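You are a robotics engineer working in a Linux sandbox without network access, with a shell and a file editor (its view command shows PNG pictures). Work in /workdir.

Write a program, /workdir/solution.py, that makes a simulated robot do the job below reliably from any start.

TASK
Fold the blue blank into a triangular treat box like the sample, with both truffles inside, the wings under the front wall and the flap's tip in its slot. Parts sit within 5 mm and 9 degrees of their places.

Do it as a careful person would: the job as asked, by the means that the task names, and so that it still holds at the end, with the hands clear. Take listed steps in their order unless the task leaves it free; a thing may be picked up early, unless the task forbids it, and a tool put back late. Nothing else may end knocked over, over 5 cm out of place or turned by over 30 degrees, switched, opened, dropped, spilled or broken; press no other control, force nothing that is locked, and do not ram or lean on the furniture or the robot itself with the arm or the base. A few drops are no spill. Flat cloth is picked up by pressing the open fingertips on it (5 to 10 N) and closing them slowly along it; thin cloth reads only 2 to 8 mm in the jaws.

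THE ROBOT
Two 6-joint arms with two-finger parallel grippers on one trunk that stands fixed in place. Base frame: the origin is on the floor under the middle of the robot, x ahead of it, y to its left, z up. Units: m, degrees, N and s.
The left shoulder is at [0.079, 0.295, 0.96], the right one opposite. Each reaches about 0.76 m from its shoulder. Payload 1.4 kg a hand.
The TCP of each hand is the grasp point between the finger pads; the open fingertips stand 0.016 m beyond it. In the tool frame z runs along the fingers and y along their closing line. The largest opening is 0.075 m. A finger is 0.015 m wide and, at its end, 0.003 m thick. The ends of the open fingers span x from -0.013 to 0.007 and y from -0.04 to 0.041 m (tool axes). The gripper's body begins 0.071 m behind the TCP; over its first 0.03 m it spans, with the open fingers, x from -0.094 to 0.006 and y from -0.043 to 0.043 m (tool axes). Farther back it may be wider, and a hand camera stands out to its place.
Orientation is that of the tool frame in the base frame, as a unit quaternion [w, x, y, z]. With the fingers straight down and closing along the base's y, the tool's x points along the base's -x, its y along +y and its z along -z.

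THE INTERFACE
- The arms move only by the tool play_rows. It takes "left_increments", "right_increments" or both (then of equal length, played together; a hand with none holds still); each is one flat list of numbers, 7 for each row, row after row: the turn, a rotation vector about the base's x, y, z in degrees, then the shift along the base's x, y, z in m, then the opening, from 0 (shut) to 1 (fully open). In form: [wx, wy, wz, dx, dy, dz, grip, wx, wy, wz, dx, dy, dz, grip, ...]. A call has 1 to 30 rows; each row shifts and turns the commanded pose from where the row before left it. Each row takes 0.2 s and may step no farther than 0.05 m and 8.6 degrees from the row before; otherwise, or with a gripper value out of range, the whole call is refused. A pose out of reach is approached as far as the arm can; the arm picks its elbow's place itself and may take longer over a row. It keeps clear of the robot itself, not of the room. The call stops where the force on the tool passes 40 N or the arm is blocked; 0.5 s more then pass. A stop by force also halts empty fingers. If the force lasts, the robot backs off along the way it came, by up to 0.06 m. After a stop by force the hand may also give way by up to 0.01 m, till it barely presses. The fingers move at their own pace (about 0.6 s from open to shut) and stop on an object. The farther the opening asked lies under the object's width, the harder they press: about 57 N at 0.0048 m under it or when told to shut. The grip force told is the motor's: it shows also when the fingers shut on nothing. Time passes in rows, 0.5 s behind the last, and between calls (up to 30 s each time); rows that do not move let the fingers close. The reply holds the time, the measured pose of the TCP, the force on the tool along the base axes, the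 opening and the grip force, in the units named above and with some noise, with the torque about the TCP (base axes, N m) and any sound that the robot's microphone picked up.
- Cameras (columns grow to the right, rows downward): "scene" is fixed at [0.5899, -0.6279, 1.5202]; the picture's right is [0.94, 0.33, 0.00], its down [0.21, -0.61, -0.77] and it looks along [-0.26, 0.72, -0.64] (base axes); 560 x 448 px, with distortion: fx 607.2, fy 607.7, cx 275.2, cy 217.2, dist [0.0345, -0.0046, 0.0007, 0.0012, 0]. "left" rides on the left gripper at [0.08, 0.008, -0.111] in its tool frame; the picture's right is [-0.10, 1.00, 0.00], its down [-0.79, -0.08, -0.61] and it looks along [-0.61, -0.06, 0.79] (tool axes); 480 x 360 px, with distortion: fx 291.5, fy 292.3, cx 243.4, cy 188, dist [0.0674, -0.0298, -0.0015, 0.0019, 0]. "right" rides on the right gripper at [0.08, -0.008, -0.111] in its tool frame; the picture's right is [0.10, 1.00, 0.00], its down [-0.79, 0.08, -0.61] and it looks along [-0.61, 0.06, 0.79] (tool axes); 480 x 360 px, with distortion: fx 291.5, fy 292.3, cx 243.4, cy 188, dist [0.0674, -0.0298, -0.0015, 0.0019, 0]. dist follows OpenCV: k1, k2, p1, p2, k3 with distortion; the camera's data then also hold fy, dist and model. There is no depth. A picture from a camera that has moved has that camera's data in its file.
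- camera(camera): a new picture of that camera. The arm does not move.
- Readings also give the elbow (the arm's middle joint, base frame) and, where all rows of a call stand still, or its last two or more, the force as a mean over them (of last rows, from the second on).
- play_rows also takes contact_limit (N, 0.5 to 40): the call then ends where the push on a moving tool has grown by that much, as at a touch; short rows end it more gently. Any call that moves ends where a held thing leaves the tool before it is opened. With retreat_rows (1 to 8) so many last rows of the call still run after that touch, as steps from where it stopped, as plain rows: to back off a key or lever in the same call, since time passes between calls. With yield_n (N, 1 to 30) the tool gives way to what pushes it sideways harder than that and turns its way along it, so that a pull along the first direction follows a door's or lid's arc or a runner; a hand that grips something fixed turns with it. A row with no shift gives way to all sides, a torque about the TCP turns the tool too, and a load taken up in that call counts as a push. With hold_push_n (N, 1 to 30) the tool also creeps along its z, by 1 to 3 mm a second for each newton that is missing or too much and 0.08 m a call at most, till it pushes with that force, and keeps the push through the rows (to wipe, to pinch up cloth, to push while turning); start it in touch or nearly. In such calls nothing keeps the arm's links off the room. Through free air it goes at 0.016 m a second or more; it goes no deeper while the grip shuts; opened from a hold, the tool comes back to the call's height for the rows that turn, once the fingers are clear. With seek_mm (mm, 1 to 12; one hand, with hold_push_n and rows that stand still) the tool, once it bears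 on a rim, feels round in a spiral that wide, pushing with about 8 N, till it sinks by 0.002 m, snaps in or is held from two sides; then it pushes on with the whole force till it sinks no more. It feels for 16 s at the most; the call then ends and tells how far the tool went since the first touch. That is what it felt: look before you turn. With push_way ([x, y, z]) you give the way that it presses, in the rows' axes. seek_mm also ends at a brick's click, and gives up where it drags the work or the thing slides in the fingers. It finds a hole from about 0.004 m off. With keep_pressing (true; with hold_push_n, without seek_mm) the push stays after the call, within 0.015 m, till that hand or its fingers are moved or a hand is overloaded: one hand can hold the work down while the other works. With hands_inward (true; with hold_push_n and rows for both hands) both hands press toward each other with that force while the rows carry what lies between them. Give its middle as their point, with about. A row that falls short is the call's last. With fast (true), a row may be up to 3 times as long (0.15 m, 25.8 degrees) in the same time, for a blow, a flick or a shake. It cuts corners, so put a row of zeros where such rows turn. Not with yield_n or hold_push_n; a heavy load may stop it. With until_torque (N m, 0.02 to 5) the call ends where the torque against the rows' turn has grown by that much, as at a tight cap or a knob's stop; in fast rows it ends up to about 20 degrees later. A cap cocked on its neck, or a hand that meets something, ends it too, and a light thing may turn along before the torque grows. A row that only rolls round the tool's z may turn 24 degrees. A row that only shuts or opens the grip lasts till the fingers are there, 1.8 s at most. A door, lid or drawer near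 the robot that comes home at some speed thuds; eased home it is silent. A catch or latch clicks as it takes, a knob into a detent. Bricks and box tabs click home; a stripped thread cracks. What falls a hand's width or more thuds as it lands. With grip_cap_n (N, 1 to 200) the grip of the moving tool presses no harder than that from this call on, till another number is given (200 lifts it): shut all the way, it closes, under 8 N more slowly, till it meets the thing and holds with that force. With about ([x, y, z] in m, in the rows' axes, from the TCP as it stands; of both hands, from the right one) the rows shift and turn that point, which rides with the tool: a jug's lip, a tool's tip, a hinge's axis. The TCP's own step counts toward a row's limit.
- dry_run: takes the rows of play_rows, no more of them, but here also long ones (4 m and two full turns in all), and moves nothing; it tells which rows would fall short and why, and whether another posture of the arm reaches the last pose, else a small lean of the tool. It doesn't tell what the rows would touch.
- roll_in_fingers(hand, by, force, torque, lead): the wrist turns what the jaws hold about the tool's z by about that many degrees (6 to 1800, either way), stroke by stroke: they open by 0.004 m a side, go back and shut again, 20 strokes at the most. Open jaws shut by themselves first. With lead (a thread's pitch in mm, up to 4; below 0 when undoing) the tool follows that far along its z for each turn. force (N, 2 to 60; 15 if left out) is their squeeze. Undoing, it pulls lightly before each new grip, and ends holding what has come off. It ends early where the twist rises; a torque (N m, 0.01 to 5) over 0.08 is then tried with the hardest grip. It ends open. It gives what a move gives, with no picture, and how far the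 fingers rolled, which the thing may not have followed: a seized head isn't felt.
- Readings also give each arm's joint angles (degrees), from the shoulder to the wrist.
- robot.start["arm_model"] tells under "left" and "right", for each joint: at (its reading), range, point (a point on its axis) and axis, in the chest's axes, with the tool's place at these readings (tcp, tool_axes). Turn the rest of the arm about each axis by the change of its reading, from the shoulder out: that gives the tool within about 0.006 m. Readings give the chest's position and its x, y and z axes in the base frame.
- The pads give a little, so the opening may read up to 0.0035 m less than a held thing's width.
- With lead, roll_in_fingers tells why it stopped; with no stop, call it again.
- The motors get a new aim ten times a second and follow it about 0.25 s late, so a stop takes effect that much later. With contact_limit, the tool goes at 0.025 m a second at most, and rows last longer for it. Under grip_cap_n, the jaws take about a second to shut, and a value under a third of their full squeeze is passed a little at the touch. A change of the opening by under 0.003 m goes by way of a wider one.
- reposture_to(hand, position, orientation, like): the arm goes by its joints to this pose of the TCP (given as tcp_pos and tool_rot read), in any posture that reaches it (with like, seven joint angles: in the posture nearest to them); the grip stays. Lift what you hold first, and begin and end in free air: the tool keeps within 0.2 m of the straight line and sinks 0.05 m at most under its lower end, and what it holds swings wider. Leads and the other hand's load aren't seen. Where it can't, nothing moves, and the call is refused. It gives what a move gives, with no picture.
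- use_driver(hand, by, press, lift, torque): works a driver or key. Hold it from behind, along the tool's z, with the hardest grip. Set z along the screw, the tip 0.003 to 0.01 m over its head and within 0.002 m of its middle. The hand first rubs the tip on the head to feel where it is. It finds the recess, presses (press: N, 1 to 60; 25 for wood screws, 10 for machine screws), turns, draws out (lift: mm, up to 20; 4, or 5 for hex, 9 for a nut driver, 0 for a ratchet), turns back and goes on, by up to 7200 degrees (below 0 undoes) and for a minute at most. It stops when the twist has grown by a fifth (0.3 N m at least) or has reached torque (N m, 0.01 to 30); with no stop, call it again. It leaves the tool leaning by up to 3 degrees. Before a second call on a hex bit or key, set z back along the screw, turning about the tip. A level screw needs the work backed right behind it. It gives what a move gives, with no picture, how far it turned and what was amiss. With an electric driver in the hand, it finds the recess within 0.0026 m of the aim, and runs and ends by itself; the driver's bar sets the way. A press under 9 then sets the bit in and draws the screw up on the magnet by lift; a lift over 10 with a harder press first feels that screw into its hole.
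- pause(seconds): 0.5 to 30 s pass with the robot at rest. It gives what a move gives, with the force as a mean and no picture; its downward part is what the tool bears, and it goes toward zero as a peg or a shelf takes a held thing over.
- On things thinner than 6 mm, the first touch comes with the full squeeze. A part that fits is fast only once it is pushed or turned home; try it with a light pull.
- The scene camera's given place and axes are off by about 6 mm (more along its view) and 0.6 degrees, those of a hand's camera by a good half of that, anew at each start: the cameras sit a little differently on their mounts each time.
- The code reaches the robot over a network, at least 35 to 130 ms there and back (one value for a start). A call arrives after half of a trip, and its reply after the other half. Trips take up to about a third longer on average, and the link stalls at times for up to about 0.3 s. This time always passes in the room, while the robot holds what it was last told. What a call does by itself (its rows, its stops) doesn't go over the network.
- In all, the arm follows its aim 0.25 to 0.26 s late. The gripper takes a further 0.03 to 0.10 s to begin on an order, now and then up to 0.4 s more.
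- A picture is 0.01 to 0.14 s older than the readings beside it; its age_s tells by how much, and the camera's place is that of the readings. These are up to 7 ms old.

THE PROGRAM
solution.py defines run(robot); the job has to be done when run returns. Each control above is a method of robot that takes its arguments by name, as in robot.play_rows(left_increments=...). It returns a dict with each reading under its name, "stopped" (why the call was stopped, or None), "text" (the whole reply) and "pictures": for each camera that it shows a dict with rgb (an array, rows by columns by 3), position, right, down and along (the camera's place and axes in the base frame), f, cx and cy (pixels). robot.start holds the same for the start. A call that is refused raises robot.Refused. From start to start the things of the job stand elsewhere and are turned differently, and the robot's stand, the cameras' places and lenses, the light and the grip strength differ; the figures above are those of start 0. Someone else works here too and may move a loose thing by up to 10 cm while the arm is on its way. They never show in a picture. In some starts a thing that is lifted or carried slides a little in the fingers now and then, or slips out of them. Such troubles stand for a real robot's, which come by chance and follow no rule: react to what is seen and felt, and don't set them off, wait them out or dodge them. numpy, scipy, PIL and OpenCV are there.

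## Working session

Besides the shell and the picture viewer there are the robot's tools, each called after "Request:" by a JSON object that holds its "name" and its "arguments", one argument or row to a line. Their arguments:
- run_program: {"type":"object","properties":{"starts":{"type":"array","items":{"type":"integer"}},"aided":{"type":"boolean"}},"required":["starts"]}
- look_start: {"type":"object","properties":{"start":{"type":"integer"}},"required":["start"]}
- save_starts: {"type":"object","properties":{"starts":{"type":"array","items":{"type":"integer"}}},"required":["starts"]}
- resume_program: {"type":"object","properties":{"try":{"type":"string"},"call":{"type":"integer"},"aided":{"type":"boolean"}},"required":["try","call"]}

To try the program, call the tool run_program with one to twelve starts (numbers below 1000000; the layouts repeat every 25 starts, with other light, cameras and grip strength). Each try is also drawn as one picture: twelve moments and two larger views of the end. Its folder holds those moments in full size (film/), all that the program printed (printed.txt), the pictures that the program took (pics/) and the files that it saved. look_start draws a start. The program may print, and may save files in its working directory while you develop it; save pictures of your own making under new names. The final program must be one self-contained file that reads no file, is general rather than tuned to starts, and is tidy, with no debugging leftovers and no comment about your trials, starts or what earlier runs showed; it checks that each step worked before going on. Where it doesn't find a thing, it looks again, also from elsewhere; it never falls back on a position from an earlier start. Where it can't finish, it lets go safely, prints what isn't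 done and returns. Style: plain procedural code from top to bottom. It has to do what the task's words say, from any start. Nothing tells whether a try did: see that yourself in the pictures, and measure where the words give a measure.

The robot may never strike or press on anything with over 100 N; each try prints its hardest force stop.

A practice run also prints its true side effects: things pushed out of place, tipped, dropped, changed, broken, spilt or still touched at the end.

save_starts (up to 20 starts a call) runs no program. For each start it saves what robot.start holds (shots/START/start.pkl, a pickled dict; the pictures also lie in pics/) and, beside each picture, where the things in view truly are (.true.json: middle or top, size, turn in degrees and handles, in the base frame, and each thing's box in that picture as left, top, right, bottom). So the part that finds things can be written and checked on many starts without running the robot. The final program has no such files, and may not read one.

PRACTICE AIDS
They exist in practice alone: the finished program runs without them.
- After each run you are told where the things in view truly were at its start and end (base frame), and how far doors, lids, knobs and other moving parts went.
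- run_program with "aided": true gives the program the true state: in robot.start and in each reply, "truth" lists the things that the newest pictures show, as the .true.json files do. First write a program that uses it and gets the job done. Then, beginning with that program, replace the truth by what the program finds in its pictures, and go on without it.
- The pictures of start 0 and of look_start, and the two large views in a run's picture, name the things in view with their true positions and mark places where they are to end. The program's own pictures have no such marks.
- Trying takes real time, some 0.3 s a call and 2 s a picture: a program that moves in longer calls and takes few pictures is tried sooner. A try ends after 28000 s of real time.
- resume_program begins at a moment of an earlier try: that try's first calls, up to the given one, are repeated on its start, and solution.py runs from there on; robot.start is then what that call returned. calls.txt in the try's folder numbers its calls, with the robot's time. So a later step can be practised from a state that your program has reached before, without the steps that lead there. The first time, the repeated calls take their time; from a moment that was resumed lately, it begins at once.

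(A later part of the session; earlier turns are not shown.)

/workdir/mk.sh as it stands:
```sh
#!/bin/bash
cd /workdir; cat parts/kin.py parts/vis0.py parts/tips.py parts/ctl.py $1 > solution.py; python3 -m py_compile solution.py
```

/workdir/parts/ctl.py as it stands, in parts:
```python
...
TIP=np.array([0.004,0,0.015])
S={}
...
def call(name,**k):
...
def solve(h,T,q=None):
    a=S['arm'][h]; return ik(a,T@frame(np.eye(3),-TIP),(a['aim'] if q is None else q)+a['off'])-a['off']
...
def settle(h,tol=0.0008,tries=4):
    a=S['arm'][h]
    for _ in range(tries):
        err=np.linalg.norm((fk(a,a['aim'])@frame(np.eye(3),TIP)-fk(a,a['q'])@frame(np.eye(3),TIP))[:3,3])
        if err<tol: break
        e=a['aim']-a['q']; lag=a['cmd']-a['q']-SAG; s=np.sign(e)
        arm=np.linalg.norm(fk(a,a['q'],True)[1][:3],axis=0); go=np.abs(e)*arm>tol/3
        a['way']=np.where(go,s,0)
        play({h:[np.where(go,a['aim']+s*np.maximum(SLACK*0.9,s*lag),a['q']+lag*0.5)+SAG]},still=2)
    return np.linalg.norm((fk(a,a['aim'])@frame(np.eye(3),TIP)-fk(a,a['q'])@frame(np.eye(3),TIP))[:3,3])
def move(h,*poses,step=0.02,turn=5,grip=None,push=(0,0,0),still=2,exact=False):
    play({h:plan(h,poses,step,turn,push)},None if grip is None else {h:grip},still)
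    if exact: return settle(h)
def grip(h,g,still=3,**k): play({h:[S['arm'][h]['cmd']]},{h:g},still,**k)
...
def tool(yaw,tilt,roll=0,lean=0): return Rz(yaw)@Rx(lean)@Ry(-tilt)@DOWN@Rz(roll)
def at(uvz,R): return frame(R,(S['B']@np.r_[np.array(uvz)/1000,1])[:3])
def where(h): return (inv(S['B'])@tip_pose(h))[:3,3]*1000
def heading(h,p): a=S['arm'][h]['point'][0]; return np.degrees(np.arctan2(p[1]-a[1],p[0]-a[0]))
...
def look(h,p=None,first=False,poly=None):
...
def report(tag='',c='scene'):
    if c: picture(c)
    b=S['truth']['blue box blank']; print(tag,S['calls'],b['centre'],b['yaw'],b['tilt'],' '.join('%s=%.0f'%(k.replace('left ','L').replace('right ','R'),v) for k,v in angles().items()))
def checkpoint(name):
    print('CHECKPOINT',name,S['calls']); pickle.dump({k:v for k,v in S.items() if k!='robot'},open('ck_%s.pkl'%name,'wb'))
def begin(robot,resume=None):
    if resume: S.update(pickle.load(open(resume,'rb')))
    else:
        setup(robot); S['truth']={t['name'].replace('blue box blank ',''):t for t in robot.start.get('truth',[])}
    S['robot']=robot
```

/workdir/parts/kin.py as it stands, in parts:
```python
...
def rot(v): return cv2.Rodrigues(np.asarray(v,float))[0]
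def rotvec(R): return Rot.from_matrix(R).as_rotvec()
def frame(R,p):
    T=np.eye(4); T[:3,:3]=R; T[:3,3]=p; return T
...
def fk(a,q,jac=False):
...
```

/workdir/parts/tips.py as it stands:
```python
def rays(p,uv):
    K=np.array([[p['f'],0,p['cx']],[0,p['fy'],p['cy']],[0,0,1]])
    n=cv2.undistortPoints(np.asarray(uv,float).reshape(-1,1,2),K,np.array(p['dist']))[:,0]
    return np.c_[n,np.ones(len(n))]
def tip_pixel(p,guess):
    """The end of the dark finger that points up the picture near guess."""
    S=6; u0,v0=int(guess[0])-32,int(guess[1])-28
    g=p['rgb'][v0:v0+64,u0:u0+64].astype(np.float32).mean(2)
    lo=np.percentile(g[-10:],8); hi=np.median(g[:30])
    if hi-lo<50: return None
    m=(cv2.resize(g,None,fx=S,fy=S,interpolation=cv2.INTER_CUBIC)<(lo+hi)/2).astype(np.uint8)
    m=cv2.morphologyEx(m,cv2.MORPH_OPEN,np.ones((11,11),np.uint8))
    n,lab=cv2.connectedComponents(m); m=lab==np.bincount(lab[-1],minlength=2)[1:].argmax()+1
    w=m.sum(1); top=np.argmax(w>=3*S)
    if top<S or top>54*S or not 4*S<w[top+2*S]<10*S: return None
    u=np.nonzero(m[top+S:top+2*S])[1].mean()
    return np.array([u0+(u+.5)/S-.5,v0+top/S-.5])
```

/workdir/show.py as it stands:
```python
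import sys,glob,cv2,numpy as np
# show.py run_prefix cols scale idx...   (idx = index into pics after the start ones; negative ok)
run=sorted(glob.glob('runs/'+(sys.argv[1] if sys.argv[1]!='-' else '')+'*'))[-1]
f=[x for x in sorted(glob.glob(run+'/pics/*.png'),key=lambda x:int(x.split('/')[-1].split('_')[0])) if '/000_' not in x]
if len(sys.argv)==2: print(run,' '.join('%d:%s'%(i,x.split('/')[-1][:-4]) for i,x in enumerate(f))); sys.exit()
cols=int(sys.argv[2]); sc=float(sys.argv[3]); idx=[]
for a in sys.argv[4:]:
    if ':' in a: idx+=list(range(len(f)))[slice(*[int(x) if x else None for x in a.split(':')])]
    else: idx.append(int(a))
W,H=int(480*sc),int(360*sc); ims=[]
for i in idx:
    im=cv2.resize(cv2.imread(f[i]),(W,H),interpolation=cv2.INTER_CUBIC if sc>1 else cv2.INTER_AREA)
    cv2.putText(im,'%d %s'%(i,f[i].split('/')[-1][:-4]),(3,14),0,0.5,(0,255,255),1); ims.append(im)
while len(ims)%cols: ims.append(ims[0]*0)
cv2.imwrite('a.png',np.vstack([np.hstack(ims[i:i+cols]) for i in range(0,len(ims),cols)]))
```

Request:
{"name": "resume_program", "arguments": {
  "try": "runs/007_start17",
  "call": 19,
  "aided": true
}}

```text
start 17: the program ran to its end; ended at 62 s after 36 calls; force stops 0; side effects: wedge is still touched; picture: runs/008_start17/film.png
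truly, at the start (base frame, m): blue box blank middle [0.421, 0.11, 0.751], turned 6.0 degrees; gold truffle middle [0.416, -0.143, 0.764], turned -86.0 degrees; gold truffle middle [0.423, -0.214, 0.764], turned -85.0 degrees; blue box blank left end middle [0.352, 0.104, 0.751], turned to 0.0 degrees (shut 90.0, open 0.0); blue box blank left wing middle [0.342, 0.076, 0.751], turned to 0.0 degrees (shut 90.0, open 0.0); blue box blank back middle [0.414, 0.181, 0.751], turned to 0.0 degrees (shut 120.0, open 0.0); blue box blank front middle [0.428, 0.042, 0.751], turned to 0.0 degrees (shut 120.0, open 0.0); blue box blank flap middle [0.408, 0.234, 0.751], turned to 0.0 degrees (shut 120.0, open 0.0); blue box blank right end middle [0.49, 0.118, 0.751], turned to 0.0 degrees (shut 90.0, open 0.0); blue box blank tip middle [0.405, 0.265, 0.751], turned to 0.0 degrees (shut 90.0, open 0.0); blue box blank right wing middle [0.506, 0.093, 0.751], turned to 0.0 degrees (shut 90.0, open 0.0); ruler middle [0.42, -0.58, 0.751], turned -10.0 degrees; finished sample box middle [0.474, 0.365, 0.782], turned -92.0 degrees; truffle dish middle [0.42, -0.185, 0.754], turned -85.0 degrees; base of the mint box middle [0.673, 0.093, 0.774], turned to -0.0 degrees (shut 0.0, open 19.0); right side of the mint box middle [0.677, 0.058, 0.766], turned to 0.0 degrees (shut 0.0, open 19.0)
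truly, at the end (base frame, m): blue box blank middle [0.422, 0.111, 0.751], turned 6.0 degrees; gold truffle middle [0.416, -0.143, 0.764], turned -86.0 degrees; gold truffle middle [0.423, -0.214, 0.764], turned -85.0 degrees; blue box blank front middle [0.429, 0.043, 0.751], turned to 0.1 degrees (shut 120.0, open 0.0); blue box blank right end middle [0.491, 0.119, 0.751], turned to 0.2 degrees (shut 90.0, open 0.0); blue box blank right wing middle [0.507, 0.094, 0.751], turned to 0.0 degrees (shut 90.0, open 0.0); blue box blank left end middle [0.353, 0.104, 0.751], turned to 0.1 degrees (shut 90.0, open 0.0); blue box blank back middle [0.414, 0.182, 0.751], turned to -0.0 degrees (shut 120.0, open 0.0); blue box blank left wing middle [0.343, 0.076, 0.751], turned to 0.0 degrees (shut 90.0, open 0.0); blue box blank flap middle [0.409, 0.235, 0.751], turned to -0.0 degrees (shut 120.0, open 0.0); blue box blank tip middle [0.405, 0.266, 0.751], turned to -0.0 degrees (shut 90.0, open 0.0); base of the mint box middle [0.673, 0.093, 0.774], turned to -0.0 degrees (shut 0.0, open 19.0); right side of the mint box middle [0.677, 0.058, 0.766], turned to 0.0 degrees (shut 0.0, open 19.0); front of the mint box middle [0.696, 0.071, 0.78], turned to -0.0 degrees (shut 0.0, open 19.0); right back gusset of the mint box middle [0.693, 0.048, 0.75], turned to -0.1 degrees (shut 0.0, open 90.0); right front gusset of the mint box middle [0.697, 0.045, 0.767], turned to 0.0 degrees (shut 0.0, open -90.0)
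truly, parts that move: blue box blank left end turns from 90 (shut) to 0 (open) degrees: 0 at the start, 0 to 0.1 on the way, 0.1 at the end; blue box blank left wing turns from 90 (shut) to 0 (open) degrees: 0 at the start, 0 to 0 on the way, 0 at the end; blue box blank back turns from 120 (shut) to 0 (open) degrees: 0 at the start, 0 to 0 on the way, -0 at the end; blue box blank front turns from 120 (shut) to 0 (open) degrees: 0 at the start, 0 to 0.1 on the way, 0.1 at the end; blue box blank flap turns from 120 (shut) to 0 (open) degrees: 0 at the start, 0 to 0 on the way, -0 at the end; blue box blank right end turns from 90 (shut) to 0 (open) degrees: 0 at the start, 0 to 0.2 on the way, 0.2 at the end; blue box blank tip turns from 90 (shut) to 0 (open) degrees: 0 at the start, 0 to 0 on the way, -0 at the end; blue box blank right wing turns from 90 (shut) to 0 (open) degrees: 0 at the start, 0 to 0 on the way, 0 at the end
right look 21 167 0.31 tip [ 21.4 -14.9  32.9] jump [-0.1  0.6  1.3]
right look 28 163 0.35 tip [ 20.7 -15.    2.8] jump [-0.6  2.   1.2]
left look 30 169 0.17 tip [-99.8  24.5  52.5] jump [0.9 0.  0.7]
left look 36 138 0.22 tip [-104.    26.4   37.7] jump [-0.3  0.2  0. ]
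left look 38 88 0.14 tip [-12.4  60.6 273.1] jump [-3.9 -3.9  2.2]
CHECKPOINT held 38
left look 40 88 0.21 tip [ -5.3  59.9 271.9] jump [-0.1  0.1  0.1]
[-6.0, 1.1, -4.6] 40 [0.422, 0.111, 0.751] 6.0 0 Lend=0 Lwing=0 Rend=0 Rwing=0 front=0 back=-0 flap=-0 tip=-0
left look 42 88 0.22 tip [ -4.3  61.3 272.3] jump [-0.7  0.1 -0.4]
[-5.0, 0.7, -3.6] 42 [0.422, 0.111, 0.751] 6.0 0 Lend=0 Lwing=0 Rend=0 Rwing=0 front=0 back=-0 flap=-0 tip=-0
left look 44 90 0.17 tip [ -1.6  61.7 271.7] jump [-0.3 -1.5  0.6]
[-7.8, 0.8, -5.0] 44 [0.422, 0.111, 0.751] 6.0 0 Lend=0 Lwing=0 Rend=0 Rwing=0 front=0 back=-0 flap=-0 tip=-0
left look 46 72 0.22 tip [  6.5  63.6 280.9] jump [0.7 0.9 0.3]
[-7.1, 2.6, -4.6] 46 [0.422, 0.111, 0.751] 6.0 0 Lend=0 Lwing=0 Rend=0 Rwing=0 front=0 back=-0 flap=-0 tip=-0
[ -1.8  63.8 283. ] 48 [0.422, 0.111, 0.751] 6.0 0 Lend=0 Lwing=0 Rend=0 Rwing=0 front=0 back=-0 flap=-0 tip=-0
[  5.   61.3 294.7] 50 [0.422, 0.111, 0.751] 6.0 0 Lend=0 Lwing=0 Rend=0 Rwing=0 front=0 back=-0 flap=-0 tip=-0
[  4.1  61.2 293.1] 52 [0.422, 0.111, 0.751] 6.0 0 Lend=0 Lwing=0 Rend=0 Rwing=0 front=0 back=-0 flap=-0 tip=-0
[  7.5  60.1 298.2] 54 [0.422, 0.111, 0.751] 6.0 0 Lend=0 Lwing=0 Rend=0 Rwing=0 front=0 back=-0 flap=-0 tip=-0
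 55 [0.422, 0.111, 0.751] 6.0 0 Lend=0 Lwing=0 Rend=0 Rwing=0 front=0 back=-0 flap=-0 tip=-0
```

```bash
cd /workdir; python3 show.py - 2 1.2 2 3 4 -1
```

```text
(no output)
```

View /workdir/a.png

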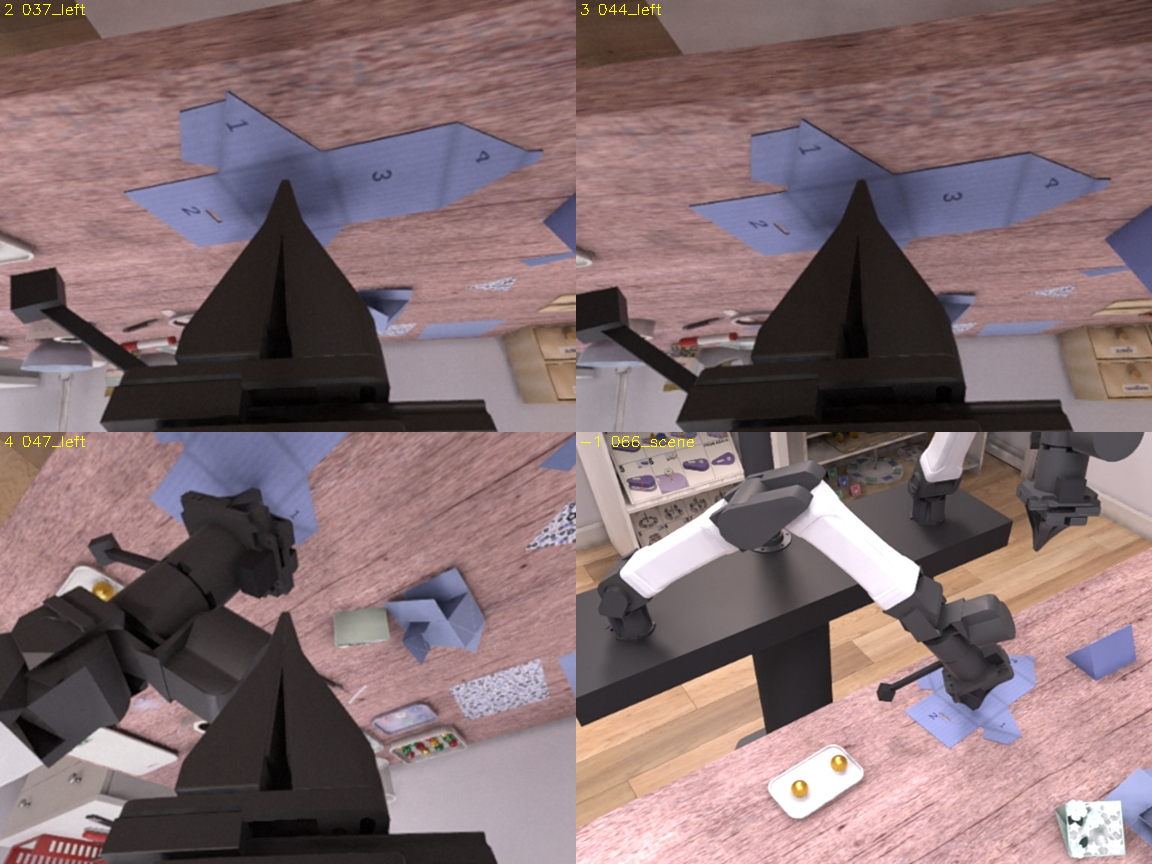

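```bash
cd /workdir; cat >> parts/ctl.py <<'E'
def dry(h,*poses):
    a=S['arm'][h]; T=fk(a,a['cmd']); rows=[]
    for P in poses:
        N=fk(a,solve(h,P)); rows+=[*np.degrees(rotvec(N[:3,:3]@T[:3,:3].T)),*(N-T)[:3,3],a['grip']]; T=N
    return call('dry_run',**{h+'_increments':[float(x) for x in rows]})
E
cat > e2.py <<'E'
def run(robot):
    begin(robot,'/workdir/runs/007_start17/ck_cal.pkl')
    def t(h,p,R):
        r=dry(h,at([p[0],p[1],p[2]+60],R),at(p,R)); print(h,p,r['text'].replace('\n',' | ')[:400]); return r
    print(t('left',[-112,-15,3],tool(6,25)).keys())
    h='right'; R=tool(heading(h,S['B'][:3,3])+10,35)
    move(h,at([25,-15,30],R)); look(h); move(h,at([25,-15,6],R),exact=True); move(h,at([25,-15,-1],R),step=0.003,push=(0,0,-5)); look(h)
    t('left',[-112,-15,3],tool(6,25))
    t('left',[-112,-15,3],tool(-40,35))
    t('left',[-50,-15,3],tool(-40,35))
    t('left',[0,30,3],tool(-40,35))
    t('left',[0,110,3],tool(-40,35))
E
./mk.sh e2.py
```

```text
(no output)
```

Request:
{"name": "resume_program", "arguments": {
  "try": "runs/007_start17",
  "call": 19
}}

```text
start 17: the program ran to its end; ended at 41 s after 15 calls; force stops 0; side effects: wedge is still touched; picture: runs/009_start17/film.png
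truly, at the start (base frame, m): blue box blank middle [0.421, 0.11, 0.751], turned 6.0 degrees; gold truffle middle [0.416, -0.143, 0.764], turned -86.0 degrees; gold truffle middle [0.423, -0.214, 0.764], turned -85.0 degrees; blue box blank left end middle [0.352, 0.104, 0.751], turned to 0.0 degrees (shut 90.0, open 0.0); blue box blank left wing middle [0.342, 0.076, 0.751], turned to 0.0 degrees (shut 90.0, open 0.0); blue box blank back middle [0.414, 0.181, 0.751], turned to 0.0 degrees (shut 120.0, open 0.0); blue box blank front middle [0.428, 0.042, 0.751], turned to 0.0 degrees (shut 120.0, open 0.0); blue box blank flap middle [0.408, 0.234, 0.751], turned to 0.0 degrees (shut 120.0, open 0.0); blue box blank right end middle [0.49, 0.118, 0.751], turned to 0.0 degrees (shut 90.0, open 0.0); blue box blank tip middle [0.405, 0.265, 0.751], turned to 0.0 degrees (shut 90.0, open 0.0); blue box blank right wing middle [0.506, 0.093, 0.751], turned to 0.0 degrees (shut 90.0, open 0.0); ruler middle [0.42, -0.58, 0.751], turned -10.0 degrees; finished sample box middle [0.474, 0.365, 0.782], turned -92.0 degrees; truffle dish middle [0.42, -0.185, 0.754], turned -85.0 degrees; base of the mint box middle [0.673, 0.093, 0.774], turned to -0.0 degrees (shut 0.0, open 19.0); right side of the mint box middle [0.677, 0.058, 0.766], turned to 0.0 degrees (shut 0.0, open 19.0)
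truly, at the end (base frame, m): blue box blank middle [0.421, 0.11, 0.751], turned 6.0 degrees; gold truffle middle [0.416, -0.143, 0.764], turned -86.0 degrees; gold truffle middle [0.423, -0.214, 0.764], turned -85.0 degrees; blue box blank front middle [0.428, 0.042, 0.751], turned to 0.1 degrees (shut 120.0, open 0.0); blue box blank right end middle [0.49, 0.118, 0.751], turned to 0.1 degrees (shut 90.0, open 0.0); blue box blank right wing middle [0.506, 0.093, 0.751], turned to 0.0 degrees (shut 90.0, open 0.0); blue box blank left end middle [0.352, 0.104, 0.751], turned to 0.0 degrees (shut 90.0, open 0.0); blue box blank back middle [0.414, 0.181, 0.751], turned to 0.0 degrees (shut 120.0, open 0.0); blue box blank left wing middle [0.342, 0.076, 0.751], turned to 0.0 degrees (shut 90.0, open 0.0); blue box blank flap middle [0.408, 0.234, 0.751], turned to -0.0 degrees (shut 120.0, open 0.0); blue box blank tip middle [0.405, 0.265, 0.751], turned to -0.0 degrees (shut 90.0, open 0.0); finished sample box middle [0.474, 0.365, 0.782], turned -92.0 degrees; base of the mint box middle [0.673, 0.093, 0.774], turned to -0.0 degrees (shut 0.0, open 19.0); right side of the mint box middle [0.677, 0.058, 0.766], turned to 0.0 degrees (shut 0.0, open 19.0); right back gusset of the mint box middle [0.693, 0.048, 0.75], turned to -0.1 degrees (shut 0.0, open 90.0); front of the mint box middle [0.696, 0.071, 0.78], turned to -0.0 degrees (shut 0.0, open 19.0)
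truly, parts that move: blue box blank left end turns from 90 (shut) to 0 (open) degrees: 0 at the start, 0 to 0 on the way, 0 at the end; blue box blank left wing turns from 90 (shut) to 0 (open) degrees: 0 at the start, 0 to 0 on the way, 0 at the end; blue box blank back turns from 120 (shut) to 0 (open) degrees: 0 at the start, 0 to 0 on the way, 0 at the end; blue box blank front turns from 120 (shut) to 0 (open) degrees: 0 at the start, 0 to 0.1 on the way, 0.1 at the end; blue box blank flap turns from 120 (shut) to 0 (open) degrees: 0 at the start, 0 to 0 on the way, -0 at the end; blue box blank right end turns from 90 (shut) to 0 (open) degrees: 0 at the start, 0 to 0.1 on the way, 0.1 at the end; blue box blank tip turns from 90 (shut) to 0 (open) degrees: 0 at the start, 0 to 0 on the way, -0 at the end; blue box blank right wing turns from 90 (shut) to 0 (open) degrees: 0 at the start, 0 to 0 on the way, 0 at the end
left [-112, -15, 3] every row is in reach
dict_keys(['stopped', 'text', 'every row is in reach', 'pictures'])
right look 22 164 0.29 tip [ 21.9 -14.6  34.1] jump [-0.2  0.6  1.4]
right look 29 156 0.32 tip [ 22.5 -15.8   2.7] jump [0.  1.2 1. ]
left [-112, -15, 3] left hand would fall short: row 1, 2 (row 1: the arm would meet the other arm; short by 0.041 m and 9.0 degrees; no clear posture reaches the last pose from here; it does with the tool turned by [-27.0, -3.0, -13.0] degrees about the base axes)
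left [-112, -15, 3] every row is in reach
left [-50, -15, 3] left hand would fall short: row 1, 2 (row 1: the arm would meet the other arm; short by 0.041 m and 3.0 degrees; no clear posture reaches the last pose from here; it does with the tool turned by [-10.0, -12.0, 0.0] degrees about the base axes)
left [0, 30, 3] left hand would fall short: row 1, 2 (row 1: the arm would meet the other arm; short by 0.03 m and 3.0 degrees; another posture of the arm reaches the last pose)
left [0, 110, 3] every row is in reach
```

```bash
cd /workdir; python3 - <<'E'
s=open('parts/ctl.py').read()
s=s.replace("        if err<tol: break\n","        if err<tol: break\n        if err>0.015: raise RuntimeError('%s hand fell short by %.3f: %s'%(h,err,S['last']['text']))\n")
open('parts/ctl.py','w').write(s)
E
cat > e2.py <<'E'
def run(robot):
    begin(robot,'/workdir/runs/007_start17/ck_cal.pkl')
    h='right'; R=tool(heading(h,S['B'][:3,3])+10,35)
    move(h,at([30,-20,30],R)); look(h); move(h,at([30,-20,6],R),exact=True); move(h,at([30,-20,0],R),step=0.003,push=(0,0,-4)); look(h)
    h='left'; R=tool(-35,35)
    move(h,at([-112,-15,60],R),at([-112,-15,30],R)); look(h); move(h,at([-112,-15,7],R),exact=True); look(h)
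    move(h,at([-112,-15,1],R),step=0.003,push=(0,0,-0.5)); look(h)
    checkpoint('held')
    for u in (-108,-105,-102,-99):
        move(h,at([u,-15,1],R),step=0.002,push=(0,0,-0.5)); look(h); report(S['last'][h+'_ft_force'],None)
    for a in (10,20,35,50):
        move(h,at([-50-49*np.cos(np.radians(a)),-15,2+49*np.sin(np.radians(a))],R),step=0.002); report(where(h).round(1),h)
    report()
E
./mk.sh e2.py
```

```text
(no output)
```

Request:
{"name": "resume_program", "arguments": {
  "try": "runs/007_start17",
  "call": 19,
  "aided": true
}}

```text
start 17: the program ran to its end; ended at 65 s after 34 calls; force stops 0; side effects: wedge is still touched; picture: runs/010_start17/film.png
truly, at the start (base frame, m): blue box blank middle [0.421, 0.11, 0.751], turned 6.0 degrees; gold truffle middle [0.416, -0.143, 0.764], turned -86.0 degrees; gold truffle middle [0.423, -0.214, 0.764], turned -85.0 degrees; blue box blank left end middle [0.352, 0.104, 0.751], turned to 0.0 degrees (shut 90.0, open 0.0); blue box blank left wing middle [0.342, 0.076, 0.751], turned to 0.0 degrees (shut 90.0, open 0.0); blue box blank back middle [0.414, 0.181, 0.751], turned to 0.0 degrees (shut 120.0, open 0.0); blue box blank front middle [0.428, 0.042, 0.751], turned to 0.0 degrees (shut 120.0, open 0.0); blue box blank flap middle [0.408, 0.234, 0.751], turned to 0.0 degrees (shut 120.0, open 0.0); blue box blank right end middle [0.49, 0.118, 0.751], turned to 0.0 degrees (shut 90.0, open 0.0); blue box blank tip middle [0.405, 0.265, 0.751], turned to 0.0 degrees (shut 90.0, open 0.0); blue box blank right wing middle [0.506, 0.093, 0.751], turned to 0.0 degrees (shut 90.0, open 0.0); ruler middle [0.42, -0.58, 0.751], turned -10.0 degrees; finished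 sample box middle [0.474, 0.365, 0.782], turned -92.0 degrees; truffle dish middle [0.42, -0.185, 0.754], turned -85.0 degrees; base of the mint box middle [0.673, 0.093, 0.774], turned to -0.0 degrees (shut 0.0, open 19.0); right side of the mint box middle [0.677, 0.058, 0.766], turned to 0.0 degrees (shut 0.0, open 19.0)
truly, at the end (base frame, m): blue box blank middle [0.423, 0.112, 0.751], turned 6.0 degrees; gold truffle middle [0.416, -0.143, 0.764], turned -86.0 degrees; gold truffle middle [0.423, -0.214, 0.764], turned -85.0 degrees; blue box blank left wing middle [0.344, 0.077, 0.751], turned to 0.0 degrees (shut 90.0, open 0.0); blue box blank front middle [0.43, 0.043, 0.751], turned to 0.2 degrees (shut 120.0, open 0.0); blue box blank left end middle [0.354, 0.105, 0.751], turned to 0.1 degrees (shut 90.0, open 0.0); blue box blank right end middle [0.491, 0.12, 0.751], turned to 0.3 degrees (shut 90.0, open 0.0); blue box blank right wing middle [0.507, 0.095, 0.751], turned to 0.0 degrees (shut 90.0, open 0.0); blue box blank back middle [0.415, 0.183, 0.751], turned to -0.0 degrees (shut 120.0, open 0.0); blue box blank flap middle [0.409, 0.235, 0.751], turned to -0.0 degrees (shut 120.0, open 0.0); blue box blank tip middle [0.406, 0.266, 0.751], turned to -0.0 degrees (shut 90.0, open 0.0); base of the mint box middle [0.673, 0.093, 0.774], turned to -0.0 degrees (shut 0.0, open 19.0); right side of the mint box middle [0.677, 0.058, 0.766], turned to 0.0 degrees (shut 0.0, open 19.0); right back gusset of the mint box middle [0.693, 0.048, 0.75], turned to -0.1 degrees (shut 0.0, open 90.0); front of the mint box middle [0.696, 0.071, 0.78], turned to -0.0 degrees (shut 0.0, open 19.0); right front gusset of the mint box middle [0.697, 0.045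, 0.767], turned to 0.0 degrees (shut 0.0, open -90.0)
truly, parts that move: blue box blank left end turns from 90 (shut) to 0 (open) degrees: 0 at the start, 0 to 0.1 on the way, 0.1 at the end; blue box blank left wing turns from 90 (shut) to 0 (open) degrees: 0 at the start, 0 to 0 on the way, 0 at the end; blue box blank back turns from 120 (shut) to 0 (open) degrees: 0 at the start, 0 to 0 on the way, -0 at the end; blue box blank front turns from 120 (shut) to 0 (open) degrees: 0 at the start, 0 to 0.2 on the way, 0.2 at the end; blue box blank flap turns from 120 (shut) to 0 (open) degrees: 0 at the start, 0 to 0 on the way, -0 at the end; blue box blank right end turns from 90 (shut) to 0 (open) degrees: 0 at the start, 0 to 0.3 on the way, 0.3 at the end; blue box blank tip turns from 90 (shut) to 0 (open) degrees: 0 at the start, 0 to 0 on the way, -0 at the end; blue box blank right wing turns from 90 (shut) to 0 (open) degrees: 0 at the start, 0 to 0 on the way, 0 at the end
right look 21 163 0.27 tip [ 27.  -20.4  32.9] jump [0.1 0.7 1.4]
right look 28 168 0.32 tip [ 26.  -21.    2.8] jump [0.1 0.8 1.2]
left look 30 95 0.26 tip [-110.8  -14.5   28.5] jump [ 1.6 -0.5  0.2]
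left look 34 70 0.16 tip [-112.3  -14.7    6.8] jump [-0.3  0.6  0.1]
left look 36 66 0.18 tip [-114.8  -13.3    1.8] jump [-0.2 -1.5  0.5]
CHECKPOINT held 36
left look 38 67 0.2 tip [-115.5  -13.2    2.2] jump [-2.1 -0.7  0.5]
[-8.9, 5.1, 13.1] 38 [0.422, 0.111, 0.751] 6.0 0 Lend=0 Lwing=0 Rend=0 Rwing=0 front=0 back=-0 flap=-0 tip=-0
left look 40 67 0.2 tip [-115.4  -13.1    2. ] jump [-0.1 -0.   0. ]
[-10.8, 5.8, 15.7] 40 [0.422, 0.111, 0.751] 6.0 0 Lend=0 Lwing=0 Rend=0 Rwing=0 front=0 back=-0 flap=-0 tip=-0
left look 42 69 0.23 tip [-115.4  -12.7    2. ] jump [-0.7 -0.3 -0.1]
[-11.6, 3.6, 14.6] 42 [0.422, 0.111, 0.751] 6.0 0 Lend=0 Lwing=0 Rend=0 Rwing=0 front=0 back=-0 flap=-0 tip=-0
left look 44 64 0.15 tip [-115.7  -13.     1.8] jump [-0.2 -0.2 -0.1]
[-12.4, 4.2, 18.1] 44 [0.422, 0.111, 0.751] 6.0 0 Lend=0 Lwing=0 Rend=0 Rwing=0 front=0 back=-0 flap=-0 tip=-0
[-103.9  -11.6    7.1] 46 [0.422, 0.112, 0.751] 6.0 0 Lend=0 Lwing=0 Rend=0 Rwing=0 front=0 back=-0 flap=-0 tip=-0
[-97.1 -16.1  19.1] 48 [0.422, 0.112, 0.751] 6.0 0 Lend=0 Lwing=0 Rend=0 Rwing=0 front=0 back=-0 flap=-0 tip=-0
[-91.9 -15.2  29.3] 50 [0.422, 0.112, 0.751] 6.0 0 Lend=0 Lwing=0 Rend=0 Rwing=0 front=0 back=-0 flap=-0 tip=-0
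[-89.  -14.6  32.9] 52 [0.423, 0.112, 0.751] 6.0 0 Lend=0 Lwing=0 Rend=0 Rwing=0 front=0 back=-0 flap=-0 tip=-0
 53 [0.423, 0.112, 0.751] 6.0 0 Lend=0 Lwing=0 Rend=0 Rwing=0 front=0 back=-0 flap=-0 tip=-0
```

```bash
cd /workdir; cat > e2.py <<'E'
def run(robot):
    begin(robot,'/workdir/runs/007_start17/ck_cal.pkl')
    h='right'; R=tool(heading(h,S['B'][:3,3])+20,42)
    move(h,at([35,-25,30],R)); look(h); move(h,at([35,-25,6],R),exact=True); move(h,at([35,-25,0],R),step=0.003,push=(0,0,-6)); look(h)
    checkpoint('held')
    h='left'; U=S['B'][:3,0]
    for R,g,dy in [(tool(-84,0),0,0),(tool(-84,0,0,0),1,1),(tool(-84,0,0,-8),1,1)]:
        off=R[:,1]*0.0375*dy; off*=np.sign(off@U) if dy else 0
        P=lambda p:frame(R,at(p,R)[:3,3]+off)
        w=lambda:(where(h)-S['B'][:3,:3].T@off*1000).round(1)
        print(dry(h,P([-110,-15,1]),P([-85,-15,35]))['text'],off)
        move(h,P([-110,-15,60]),P([-110,-15,25]),grip=g); look(h); move(h,P([-108,-15,5]),exact=True); look(h)
        move(h,P([-108,-15,0]),step=0.002); look(h)
        for f in (1,2.5,4):
            move(h,P([-104,-15,0]),step=0.002,push=U*f+[0,0,-0.3]); look(h); report((w(),S['last'][h+'_ft_force']),None)
        for a in (5,10,20,35):
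            move(h,P([-50-54*np.cos(np.radians(a)),-15,54*np.sin(np.radians(a))]),step=0.002,push=U*3); report(w(),h)
        move(h,P([-125,-15,40]),P([-125,-15,70])); report('released',h)
E
./mk.sh e2.py
```

```text
(no output)
```

Request:
{"name": "resume_program", "arguments": {
  "try": "runs/007_start17",
  "call": 19,
  "aided": true
}}

```text
start 17: the program crashed; ended at 44 s after 13 calls; force stops 0; side effects: wedge is still touched; picture: runs/011_start17/film.png
truly, at the start (base frame, m): blue box blank middle [0.421, 0.11, 0.751], turned 6.0 degrees; gold truffle middle [0.416, -0.143, 0.764], turned -86.0 degrees; gold truffle middle [0.423, -0.214, 0.764], turned -85.0 degrees; blue box blank left end middle [0.352, 0.104, 0.751], turned to 0.0 degrees (shut 90.0, open 0.0); blue box blank left wing middle [0.342, 0.076, 0.751], turned to 0.0 degrees (shut 90.0, open 0.0); blue box blank back middle [0.414, 0.181, 0.751], turned to 0.0 degrees (shut 120.0, open 0.0); blue box blank front middle [0.428, 0.042, 0.751], turned to 0.0 degrees (shut 120.0, open 0.0); blue box blank flap middle [0.408, 0.234, 0.751], turned to 0.0 degrees (shut 120.0, open 0.0); blue box blank right end middle [0.49, 0.118, 0.751], turned to 0.0 degrees (shut 90.0, open 0.0); blue box blank tip middle [0.405, 0.265, 0.751], turned to 0.0 degrees (shut 90.0, open 0.0); blue box blank right wing middle [0.506, 0.093, 0.751], turned to 0.0 degrees (shut 90.0, open 0.0); ruler middle [0.42, -0.58, 0.751], turned -10.0 degrees; finished sample box middle [0.474, 0.365, 0.782], turned -92.0 degrees; truffle dish middle [0.42, -0.185, 0.754], turned -85.0 degrees; base of the mint box middle [0.673, 0.093, 0.774], turned to -0.0 degrees (shut 0.0,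 open 19.0); right side of the mint box middle [0.677, 0.058, 0.766], turned to 0.0 degrees (shut 0.0, open 19.0)
truly, at the end (base frame, m): blue box blank middle [0.421, 0.111, 0.751], turned 6.0 degrees; gold truffle middle [0.416, -0.143, 0.764], turned -86.0 degrees; gold truffle middle [0.423, -0.214, 0.764], turned -85.0 degrees; blue box blank front middle [0.429, 0.042, 0.751], turned to 0.3 degrees (shut 120.0, open 0.0); blue box blank right end middle [0.49, 0.119, 0.751], turned to 0.4 degrees (shut 90.0, open 0.0); blue box blank right wing middle [0.506, 0.094, 0.751], turned to 0.0 degrees (shut 90.0, open 0.0); blue box blank left end middle [0.353, 0.104, 0.751], turned to 0.0 degrees (shut 90.0, open 0.0); blue box blank left wing middle [0.342, 0.076, 0.751], turned to 0.0 degrees (shut 90.0, open 0.0); blue box blank back middle [0.414, 0.182, 0.751], turned to -0.0 degrees (shut 120.0, open 0.0); blue box blank flap middle [0.408, 0.234, 0.751], turned to -0.0 degrees (shut 120.0, open 0.0); blue box blank tip middle [0.405, 0.266, 0.751], turned to -0.0 degrees (shut 90.0, open 0.0); base of the mint box middle [0.673, 0.093, 0.774], turned to -0.0 degrees (shut 0.0, open 19.0); right side of the mint box middle [0.677, 0.058, 0.766], turned to 0.0 degrees (shut 0.0, open 19.0); right back gusset of the mint box middle [0.693, 0.048, 0.75], turned to -0.1 degrees (shut 0.0, open 90.0); front of the mint box middle [0.696, 0.071, 0.78], turned to -0.0 degrees (shut 0.0, open 19.0); right front gusset of the mint box middle [0.697, 0.045, 0.767], turned to 0.0 degrees (shut 0.0, open -90.0)
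truly, parts that move: blue box blank left end turns from 90 (shut) to 0 (open) degrees: 0 at the start, 0 to 0 on the way, 0 at the end; blue box blank left wing turns from 90 (shut) to 0 (open) degrees: 0 at the start, 0 to 0 on the way, 0 at the end; blue box blank back turns from 120 (shut) to 0 (open) degrees: 0 at the start, 0 to 0 on the way, -0 at the end; blue box blank front turns from 120 (shut) to 0 (open) degrees: 0 at the start, 0 to 0.3 on the way, 0.3 at the end; blue box blank flap turns from 120 (shut) to 0 (open) degrees: 0 at the start, 0 to 0 on the way, -0 at the end; blue box blank right end turns from 90 (shut) to 0 (open) degrees: 0 at the start, 0 to 0.4 on the way, 0.4 at the end; blue box blank tip turns from 90 (shut) to 0 (open) degrees: 0 at the start, 0 to 0 on the way, -0 at the end; blue box blank right wing turns from 90 (shut) to 0 (open) degrees: 0 at the start, 0 to 0 on the way, 0 at the end
right look 21 167 0.24 tip [ 32.7 -24.9  33.5] jump [0.3 0.5 1.6]
right look 28 157 0.31 tip [ 30.6 -24.3   2.8] jump [-0.8  2.9  1.9]
CHECKPOINT held 28
left hand would fall short: row 1, 2 (row 1: the arm would meet the other arm; short by 0.059 m and 19.0 degrees; no clear posture reaches the last pose from here; it does with the tool turned by [-19.0, -23.0, 0.0] degrees about the base axes) [0. 0. 0.]
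left look 31 137 0.17 tip [-96.5  18.   75.5] jump [ 0.7 -0.8  0.9]
Traceback (most recent call last):
  File "solution.py", line 251, in run
    move(h,P([-110,-15,60]),P([-110,-15,25]),grip=g); look(h); move(h,P([-108,-15,5]),exact=True); look(h)
                                                               ~~~~^^^^^^^^^^^^^^^^^^^^^^^^^^^^^^
  File "solution.py", line 197, in move
    if exact: return settle(h)
                     ~~~~~~^^^
  File "solution.py", line 189, in settle
    if err>0.015: raise RuntimeError('%s hand fell short by %.3f: %s'%(h,err,S['last']['text']))
                  ^^^^^^^^^^^^^^^^^^^^^^^^^^^^^^^^^^^^^^^^^^^^^^^^^^^^^^^^^^^^^^^^^^^^^^^^^^^^^^
RuntimeError: left hand fell short by 0.078: time: 43.9
left_tcp_pos: [0.3222, 0.1144, 0.842]
left_tool_rot: [0.068, 0.578, 0.813, -0.011]
left_ft_force: [-4.3, 3.9, 0.4]
left_torque: [-0.09, -0.03, 0.06]
left_width: 0.0
left_gripper_force: 45.6
left_joint angles: [39.0, 18.8, 0.0, 114.5, 38.7, 89.2, -31.7]
left_elbow: [0.1419, 0.2339, 1.2101]
left hand out of reach, approached as far as the arm can: row 1 (row 1: the arm would meet the other arm; short by 0.011 m and 1.0 degrees)
right_tcp_pos: [0.4526, 0.0894, 0.7677]
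right_tool_rot: [0.301, -0.536, 0.766, 0.189]
right_ft_force: [-2.0, -2.1, 10.4]
right_torque: [-0.01, 0.07, -0.11]
right_width: 0.0
right_gripper_force: 45.9
right_joint angles: [41.5, 51.9, 0.0, 86.7, 2.7, 73.3, -22.6]
right_elbow: [0.2312, -0.1489, 1.123]
left joints allow a turn about the tool's z of: [0.0, -160.0]
chest position: [0.0, 0.0, 0.9599]
chest axes: [[1.0, 0.0, 0.0002], [0.0, 1.0, 0.0001], [-0.0002, -0.0001, 1.0]]
```

```bash
cd /workdir
cat > e2.py <<'E'
def run(robot):
    begin(robot,'/workdir/runs/007_start17/ck_cal.pkl')
    h='left'; U=S['B'][:3,0]; V=S['B'][:3,1]
    R0=tool(-84,0)
    def P(b,lean,w,z=0):
        R=rot(V*np.radians(lean))@R0; d=rot(V*np.radians(lean))@(-U)
        return frame(R,at([b,-15,z],R)[:3,3]+d*w/2000)
    move(h,P(-35,0,74,60),P(-35,0,74,25),grip=74/75); look(h); move(h,P(-35,0,74,5),exact=True); look(h)
    move(h,P(-35,0,74,0),step=0.002,push=(0,0,-3)); look(h)
    checkpoint('down')
    for w in (70,66,62):
        move(h,P(-35-(74-w)/2,0,w),push=(0,0,-3),grip=w/75); report((w,where(h).round(1),S['last'][h+'_width']),h)
    for lean,w in ((5,62),(10,61),(20,60),(30,58),(40,56)):
        move(h,P(-41,lean,w),turn=2,push=(0,0,-3),grip=w/75); report((lean,where(h).round(1),S['last'][h+'_width']),h)
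    report()
    grip(h,1); report('open',h)
    move(h,P(-41,40,75,40)); report('up',h); report()
E
./mk.sh e2.py
```

```text
(no output)
```

Request:
{"name": "resume_program", "arguments": {
  "try": "runs/007_start17",
  "call": 19,
  "aided": true
}}

```text
start 17: the program crashed; ended at 53 s after 24 calls; force stops 0; side effects: wedge is still touched; picture: runs/012_start17/film.png
truly, at the start (base frame, m): blue box blank middle [0.421, 0.11, 0.751], turned 6.0 degrees; gold truffle middle [0.416, -0.143, 0.764], turned -86.0 degrees; gold truffle middle [0.423, -0.214, 0.764], turned -85.0 degrees; blue box blank left end middle [0.352, 0.104, 0.751], turned to 0.0 degrees (shut 90.0, open 0.0); blue box blank left wing middle [0.342, 0.076, 0.751], turned to 0.0 degrees (shut 90.0, open 0.0); blue box blank back middle [0.414, 0.181, 0.751], turned to 0.0 degrees (shut 120.0, open 0.0); blue box blank front middle [0.428, 0.042, 0.751], turned to 0.0 degrees (shut 120.0, open 0.0); blue box blank flap middle [0.408, 0.234, 0.751], turned to 0.0 degrees (shut 120.0, open 0.0); blue box blank right end middle [0.49, 0.118, 0.751], turned to 0.0 degrees (shut 90.0, open 0.0); blue box blank tip middle [0.405, 0.265, 0.751], turned to 0.0 degrees (shut 90.0, open 0.0); blue box blank right wing middle [0.506, 0.093, 0.751], turned to 0.0 degrees (shut 90.0, open 0.0); ruler middle [0.42, -0.58, 0.751], turned -10.0 degrees; finished sample box middle [0.474, 0.365, 0.782], turned -92.0 degrees; truffle dish middle [0.42, -0.185, 0.754], turned -85.0 degrees; base of the mint box middle [0.673, 0.093, 0.774], turned to -0.0 degrees (shut 0.0, open 19.0); right side of the mint box middle [0.677, 0.058, 0.766], turned to 0.0 degrees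 (shut 0.0, open 19.0)
truly, at the end (base frame, m): blue box blank middle [0.419, 0.111, 0.751], turned 6.0 degrees; gold truffle middle [0.416, -0.143, 0.764], turned -86.0 degrees; gold truffle middle [0.423, -0.214, 0.764], turned -85.0 degrees; blue box blank left wing middle [0.34, 0.076, 0.751], turned to -0.3 degrees (shut 90.0, open 0.0); blue box blank left end middle [0.351, 0.104, 0.751], turned to 0.6 degrees (shut 90.0, open 0.0); blue box blank front middle [0.426, 0.042, 0.751], turned to 0.6 degrees (shut 120.0, open 0.0); blue box blank back middle [0.412, 0.181, 0.751], turned to 0.3 degrees (shut 120.0, open 0.0); blue box blank right end middle [0.488, 0.118, 0.751], turned to 0.4 degrees (shut 90.0, open 0.0); blue box blank right wing middle [0.504, 0.093, 0.751], turned to 0.0 degrees (shut 90.0, open 0.0); blue box blank flap middle [0.407, 0.234, 0.751], turned to 0.0 degrees (shut 120.0, open 0.0); truffle dish middle [0.42, -0.185, 0.754], turned -85.0 degrees; blue box blank tip middle [0.404, 0.265, 0.752], turned to -0.0 degrees (shut 90.0, open 0.0); finished sample box middle [0.474, 0.365, 0.782], turned -92.0 degrees; right side of the mint box middle [0.677, 0.058, 0.766], turned to 0.0 degrees (shut 0.0, open 19.0); base of the mint box middle [0.673, 0.093, 0.774], turned to -0.0 degrees (shut 0.0, open 19.0); right front gusset of the mint box middle [0.697, 0.045, 0.767], turned to 0.0 degrees (shut 0.0, open -90.0)
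truly, parts that move: blue box blank left end turns from 90 (shut) to 0 (open) degrees: 0 at the start, 0 to 7 on the way, 0.6 at the end; blue box blank left wing turns from 90 (shut) to 0 (open) degrees: 0 at the start, -0.6 to 0.2 on the way, -0.3 at the end; blue box blank back turns from 120 (shut) to 0 (open) degrees: 0 at the start, 0 to 0.5 on the way, 0.3 at the end; blue box blank front turns from 120 (shut) to 0 (open) degrees: 0 at the start, 0 to 0.8 on the way, 0.6 at the end; blue box blank flap turns from 120 (shut) to 0 (open) degrees: 0 at the start, 0 to 0 on the way, 0 at the end; blue box blank right end turns from 90 (shut) to 0 (open) degrees: 0 at the start, 0 to 0.6 on the way, 0.4 at the end; blue box blank tip turns from 90 (shut) to 0 (open) degrees: 0 at the start, 0 to 0 on the way, -0 at the end; blue box blank right wing turns from 90 (shut) to 0 (open) degrees: 0 at the start, 0 to 0 on the way, 0 at the end
left look 21 71 0.14 tip [-71.  -15.2  26.5] jump [ 1.3 -0.5  0.9]
left look 27 57 0.19 tip [-72.4 -14.    3.3] jump [ 0.8  0.2 -0.9]
left look 29 69 0.18 tip [-69.7 -17.6   1.1] jump [0.3 0.8 1.4]
CHECKPOINT down 29
(70, array([-70.7, -17. ,   1.3]), 0.0703) 31 [0.42, 0.11, 0.751] 6.0 0 Lend=0 Lwing=0 Rend=0 Rwing=0 front=0 back=0 flap=-0 tip=0
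(66, array([-70.7, -16.3,   1.1]), 0.0664) 33 [0.42, 0.111, 0.751] 6.0 0 Lend=0 Lwing=0 Rend=1 Rwing=0 front=1 back=0 flap=0 tip=-0
(62, array([-71.1, -16. ,   1.1]), 0.0628) 35 [0.421, 0.111, 0.751] 6.0 0 Lend=1 Lwing=0 Rend=0 Rwing=0 front=1 back=0 flap=0 tip=-0
(5, array([-70.7, -14.7,   3.9]), 0.0626) 37 [0.421, 0.111, 0.751] 6.0 0 Lend=7 Lwing=-1 Rend=0 Rwing=0 front=1 back=0 flap=0 tip=-0
(10, array([-70.9, -14.6,   6.9]), 0.0607) 39 [0.42, 0.111, 0.751] 6.0 0 Lend=1 Lwing=-0 Rend=0 Rwing=0 front=1 back=0 flap=0 tip=-0
(20, array([-69.8, -14.2,  13. ]), 0.0607) 41 [0.42, 0.111, 0.751] 6.0 0 Lend=1 Lwing=-0 Rend=0 Rwing=0 front=1 back=0 flap=0 tip=-0
(30, array([-68.3, -14.1,  17.9]), 0.0573) 43 [0.419, 0.111, 0.751] 6.0 0 Lend=1 Lwing=-0 Rend=0 Rwing=0 front=1 back=0 flap=0 tip=-0
Traceback (most recent call last):
  File "solution.py", line 253, in run
    move(h,P(-41,lean,w),turn=2,push=(0,0,-3),grip=w/75); report((lean,where(h).round(1),S['last'][h+'_width']),h)
    ~~~~^^^^^^^^^^^^^^^^^^^^^^^^^^^^^^^^^^^^^^^^^^^^^^^^
  File "solution.py", line 196, in move
    play({h:plan(h,poses,step,turn,push)},None if grip is None else {h:grip},still)
            ~~~~^^^^^^^^^^^^^^^^^^^^^^^^
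  File "solution.py", line 176, in plan
    if bad: raise RuntimeError('out of reach %s %s'%(h,np.degrees(bad[-1]).round()))
            ^^^^^^^^^^^^^^^^^^^^^^^^^^^^^^^^^^^^^^^^^^^^^^^^^^^^^^^^^^^^^^^^^^^^^^^^
RuntimeError: out of reach left [ 31.  79.  33. 101.  68. -60.]
```

```bash
cd /workdir; cat > e2.py <<'E'
def run(robot):
    begin(robot,'/workdir/runs/007_start17/ck_cal.pkl')
    h='left'; U=S['B'][:3,0]; V=S['B'][:3,1]
    R0=tool(-84,0)
    def P(b,lean,w,z=0):
        R=rot(-V*np.radians(lean))@R0; d=rot(-V*np.radians(lean))@U
        return frame(R,at([b,-15,z],R)[:3,3]+d*w/2000)
    move(h,P(33,0,75,60),P(33,0,75,25),grip=1); look(h); move(h,P(33,0,75,5),exact=True); look(h)
    move(h,P(33,0,75,0),step=0.002,push=(0,0,-6)); look(h)
    checkpoint('down')
    grip(h,0,still=6,grip_cap_n=3); report((where(h).round(1),S['last'][h+'_width'],S['last'][h+'_gripper_force']),h)
    for lean in (5,10,20,30,40,50):
        w=S['last'][h+'_width']*1000
        move(h,P(103-w if lean==5 else b,lean,w),turn=2,push=(0,0,-6))
        if lean==5: b=103-w
        report((lean,where(h).round(1),S['last'][h+'_width']),h)
    report()
    grip(h,1); report('open',h)
    move(h,P(b,50,75,40)); report('up',h); call('pause',seconds=10); report()
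E
./mk.sh e2.py
```

```text
(no output)
```

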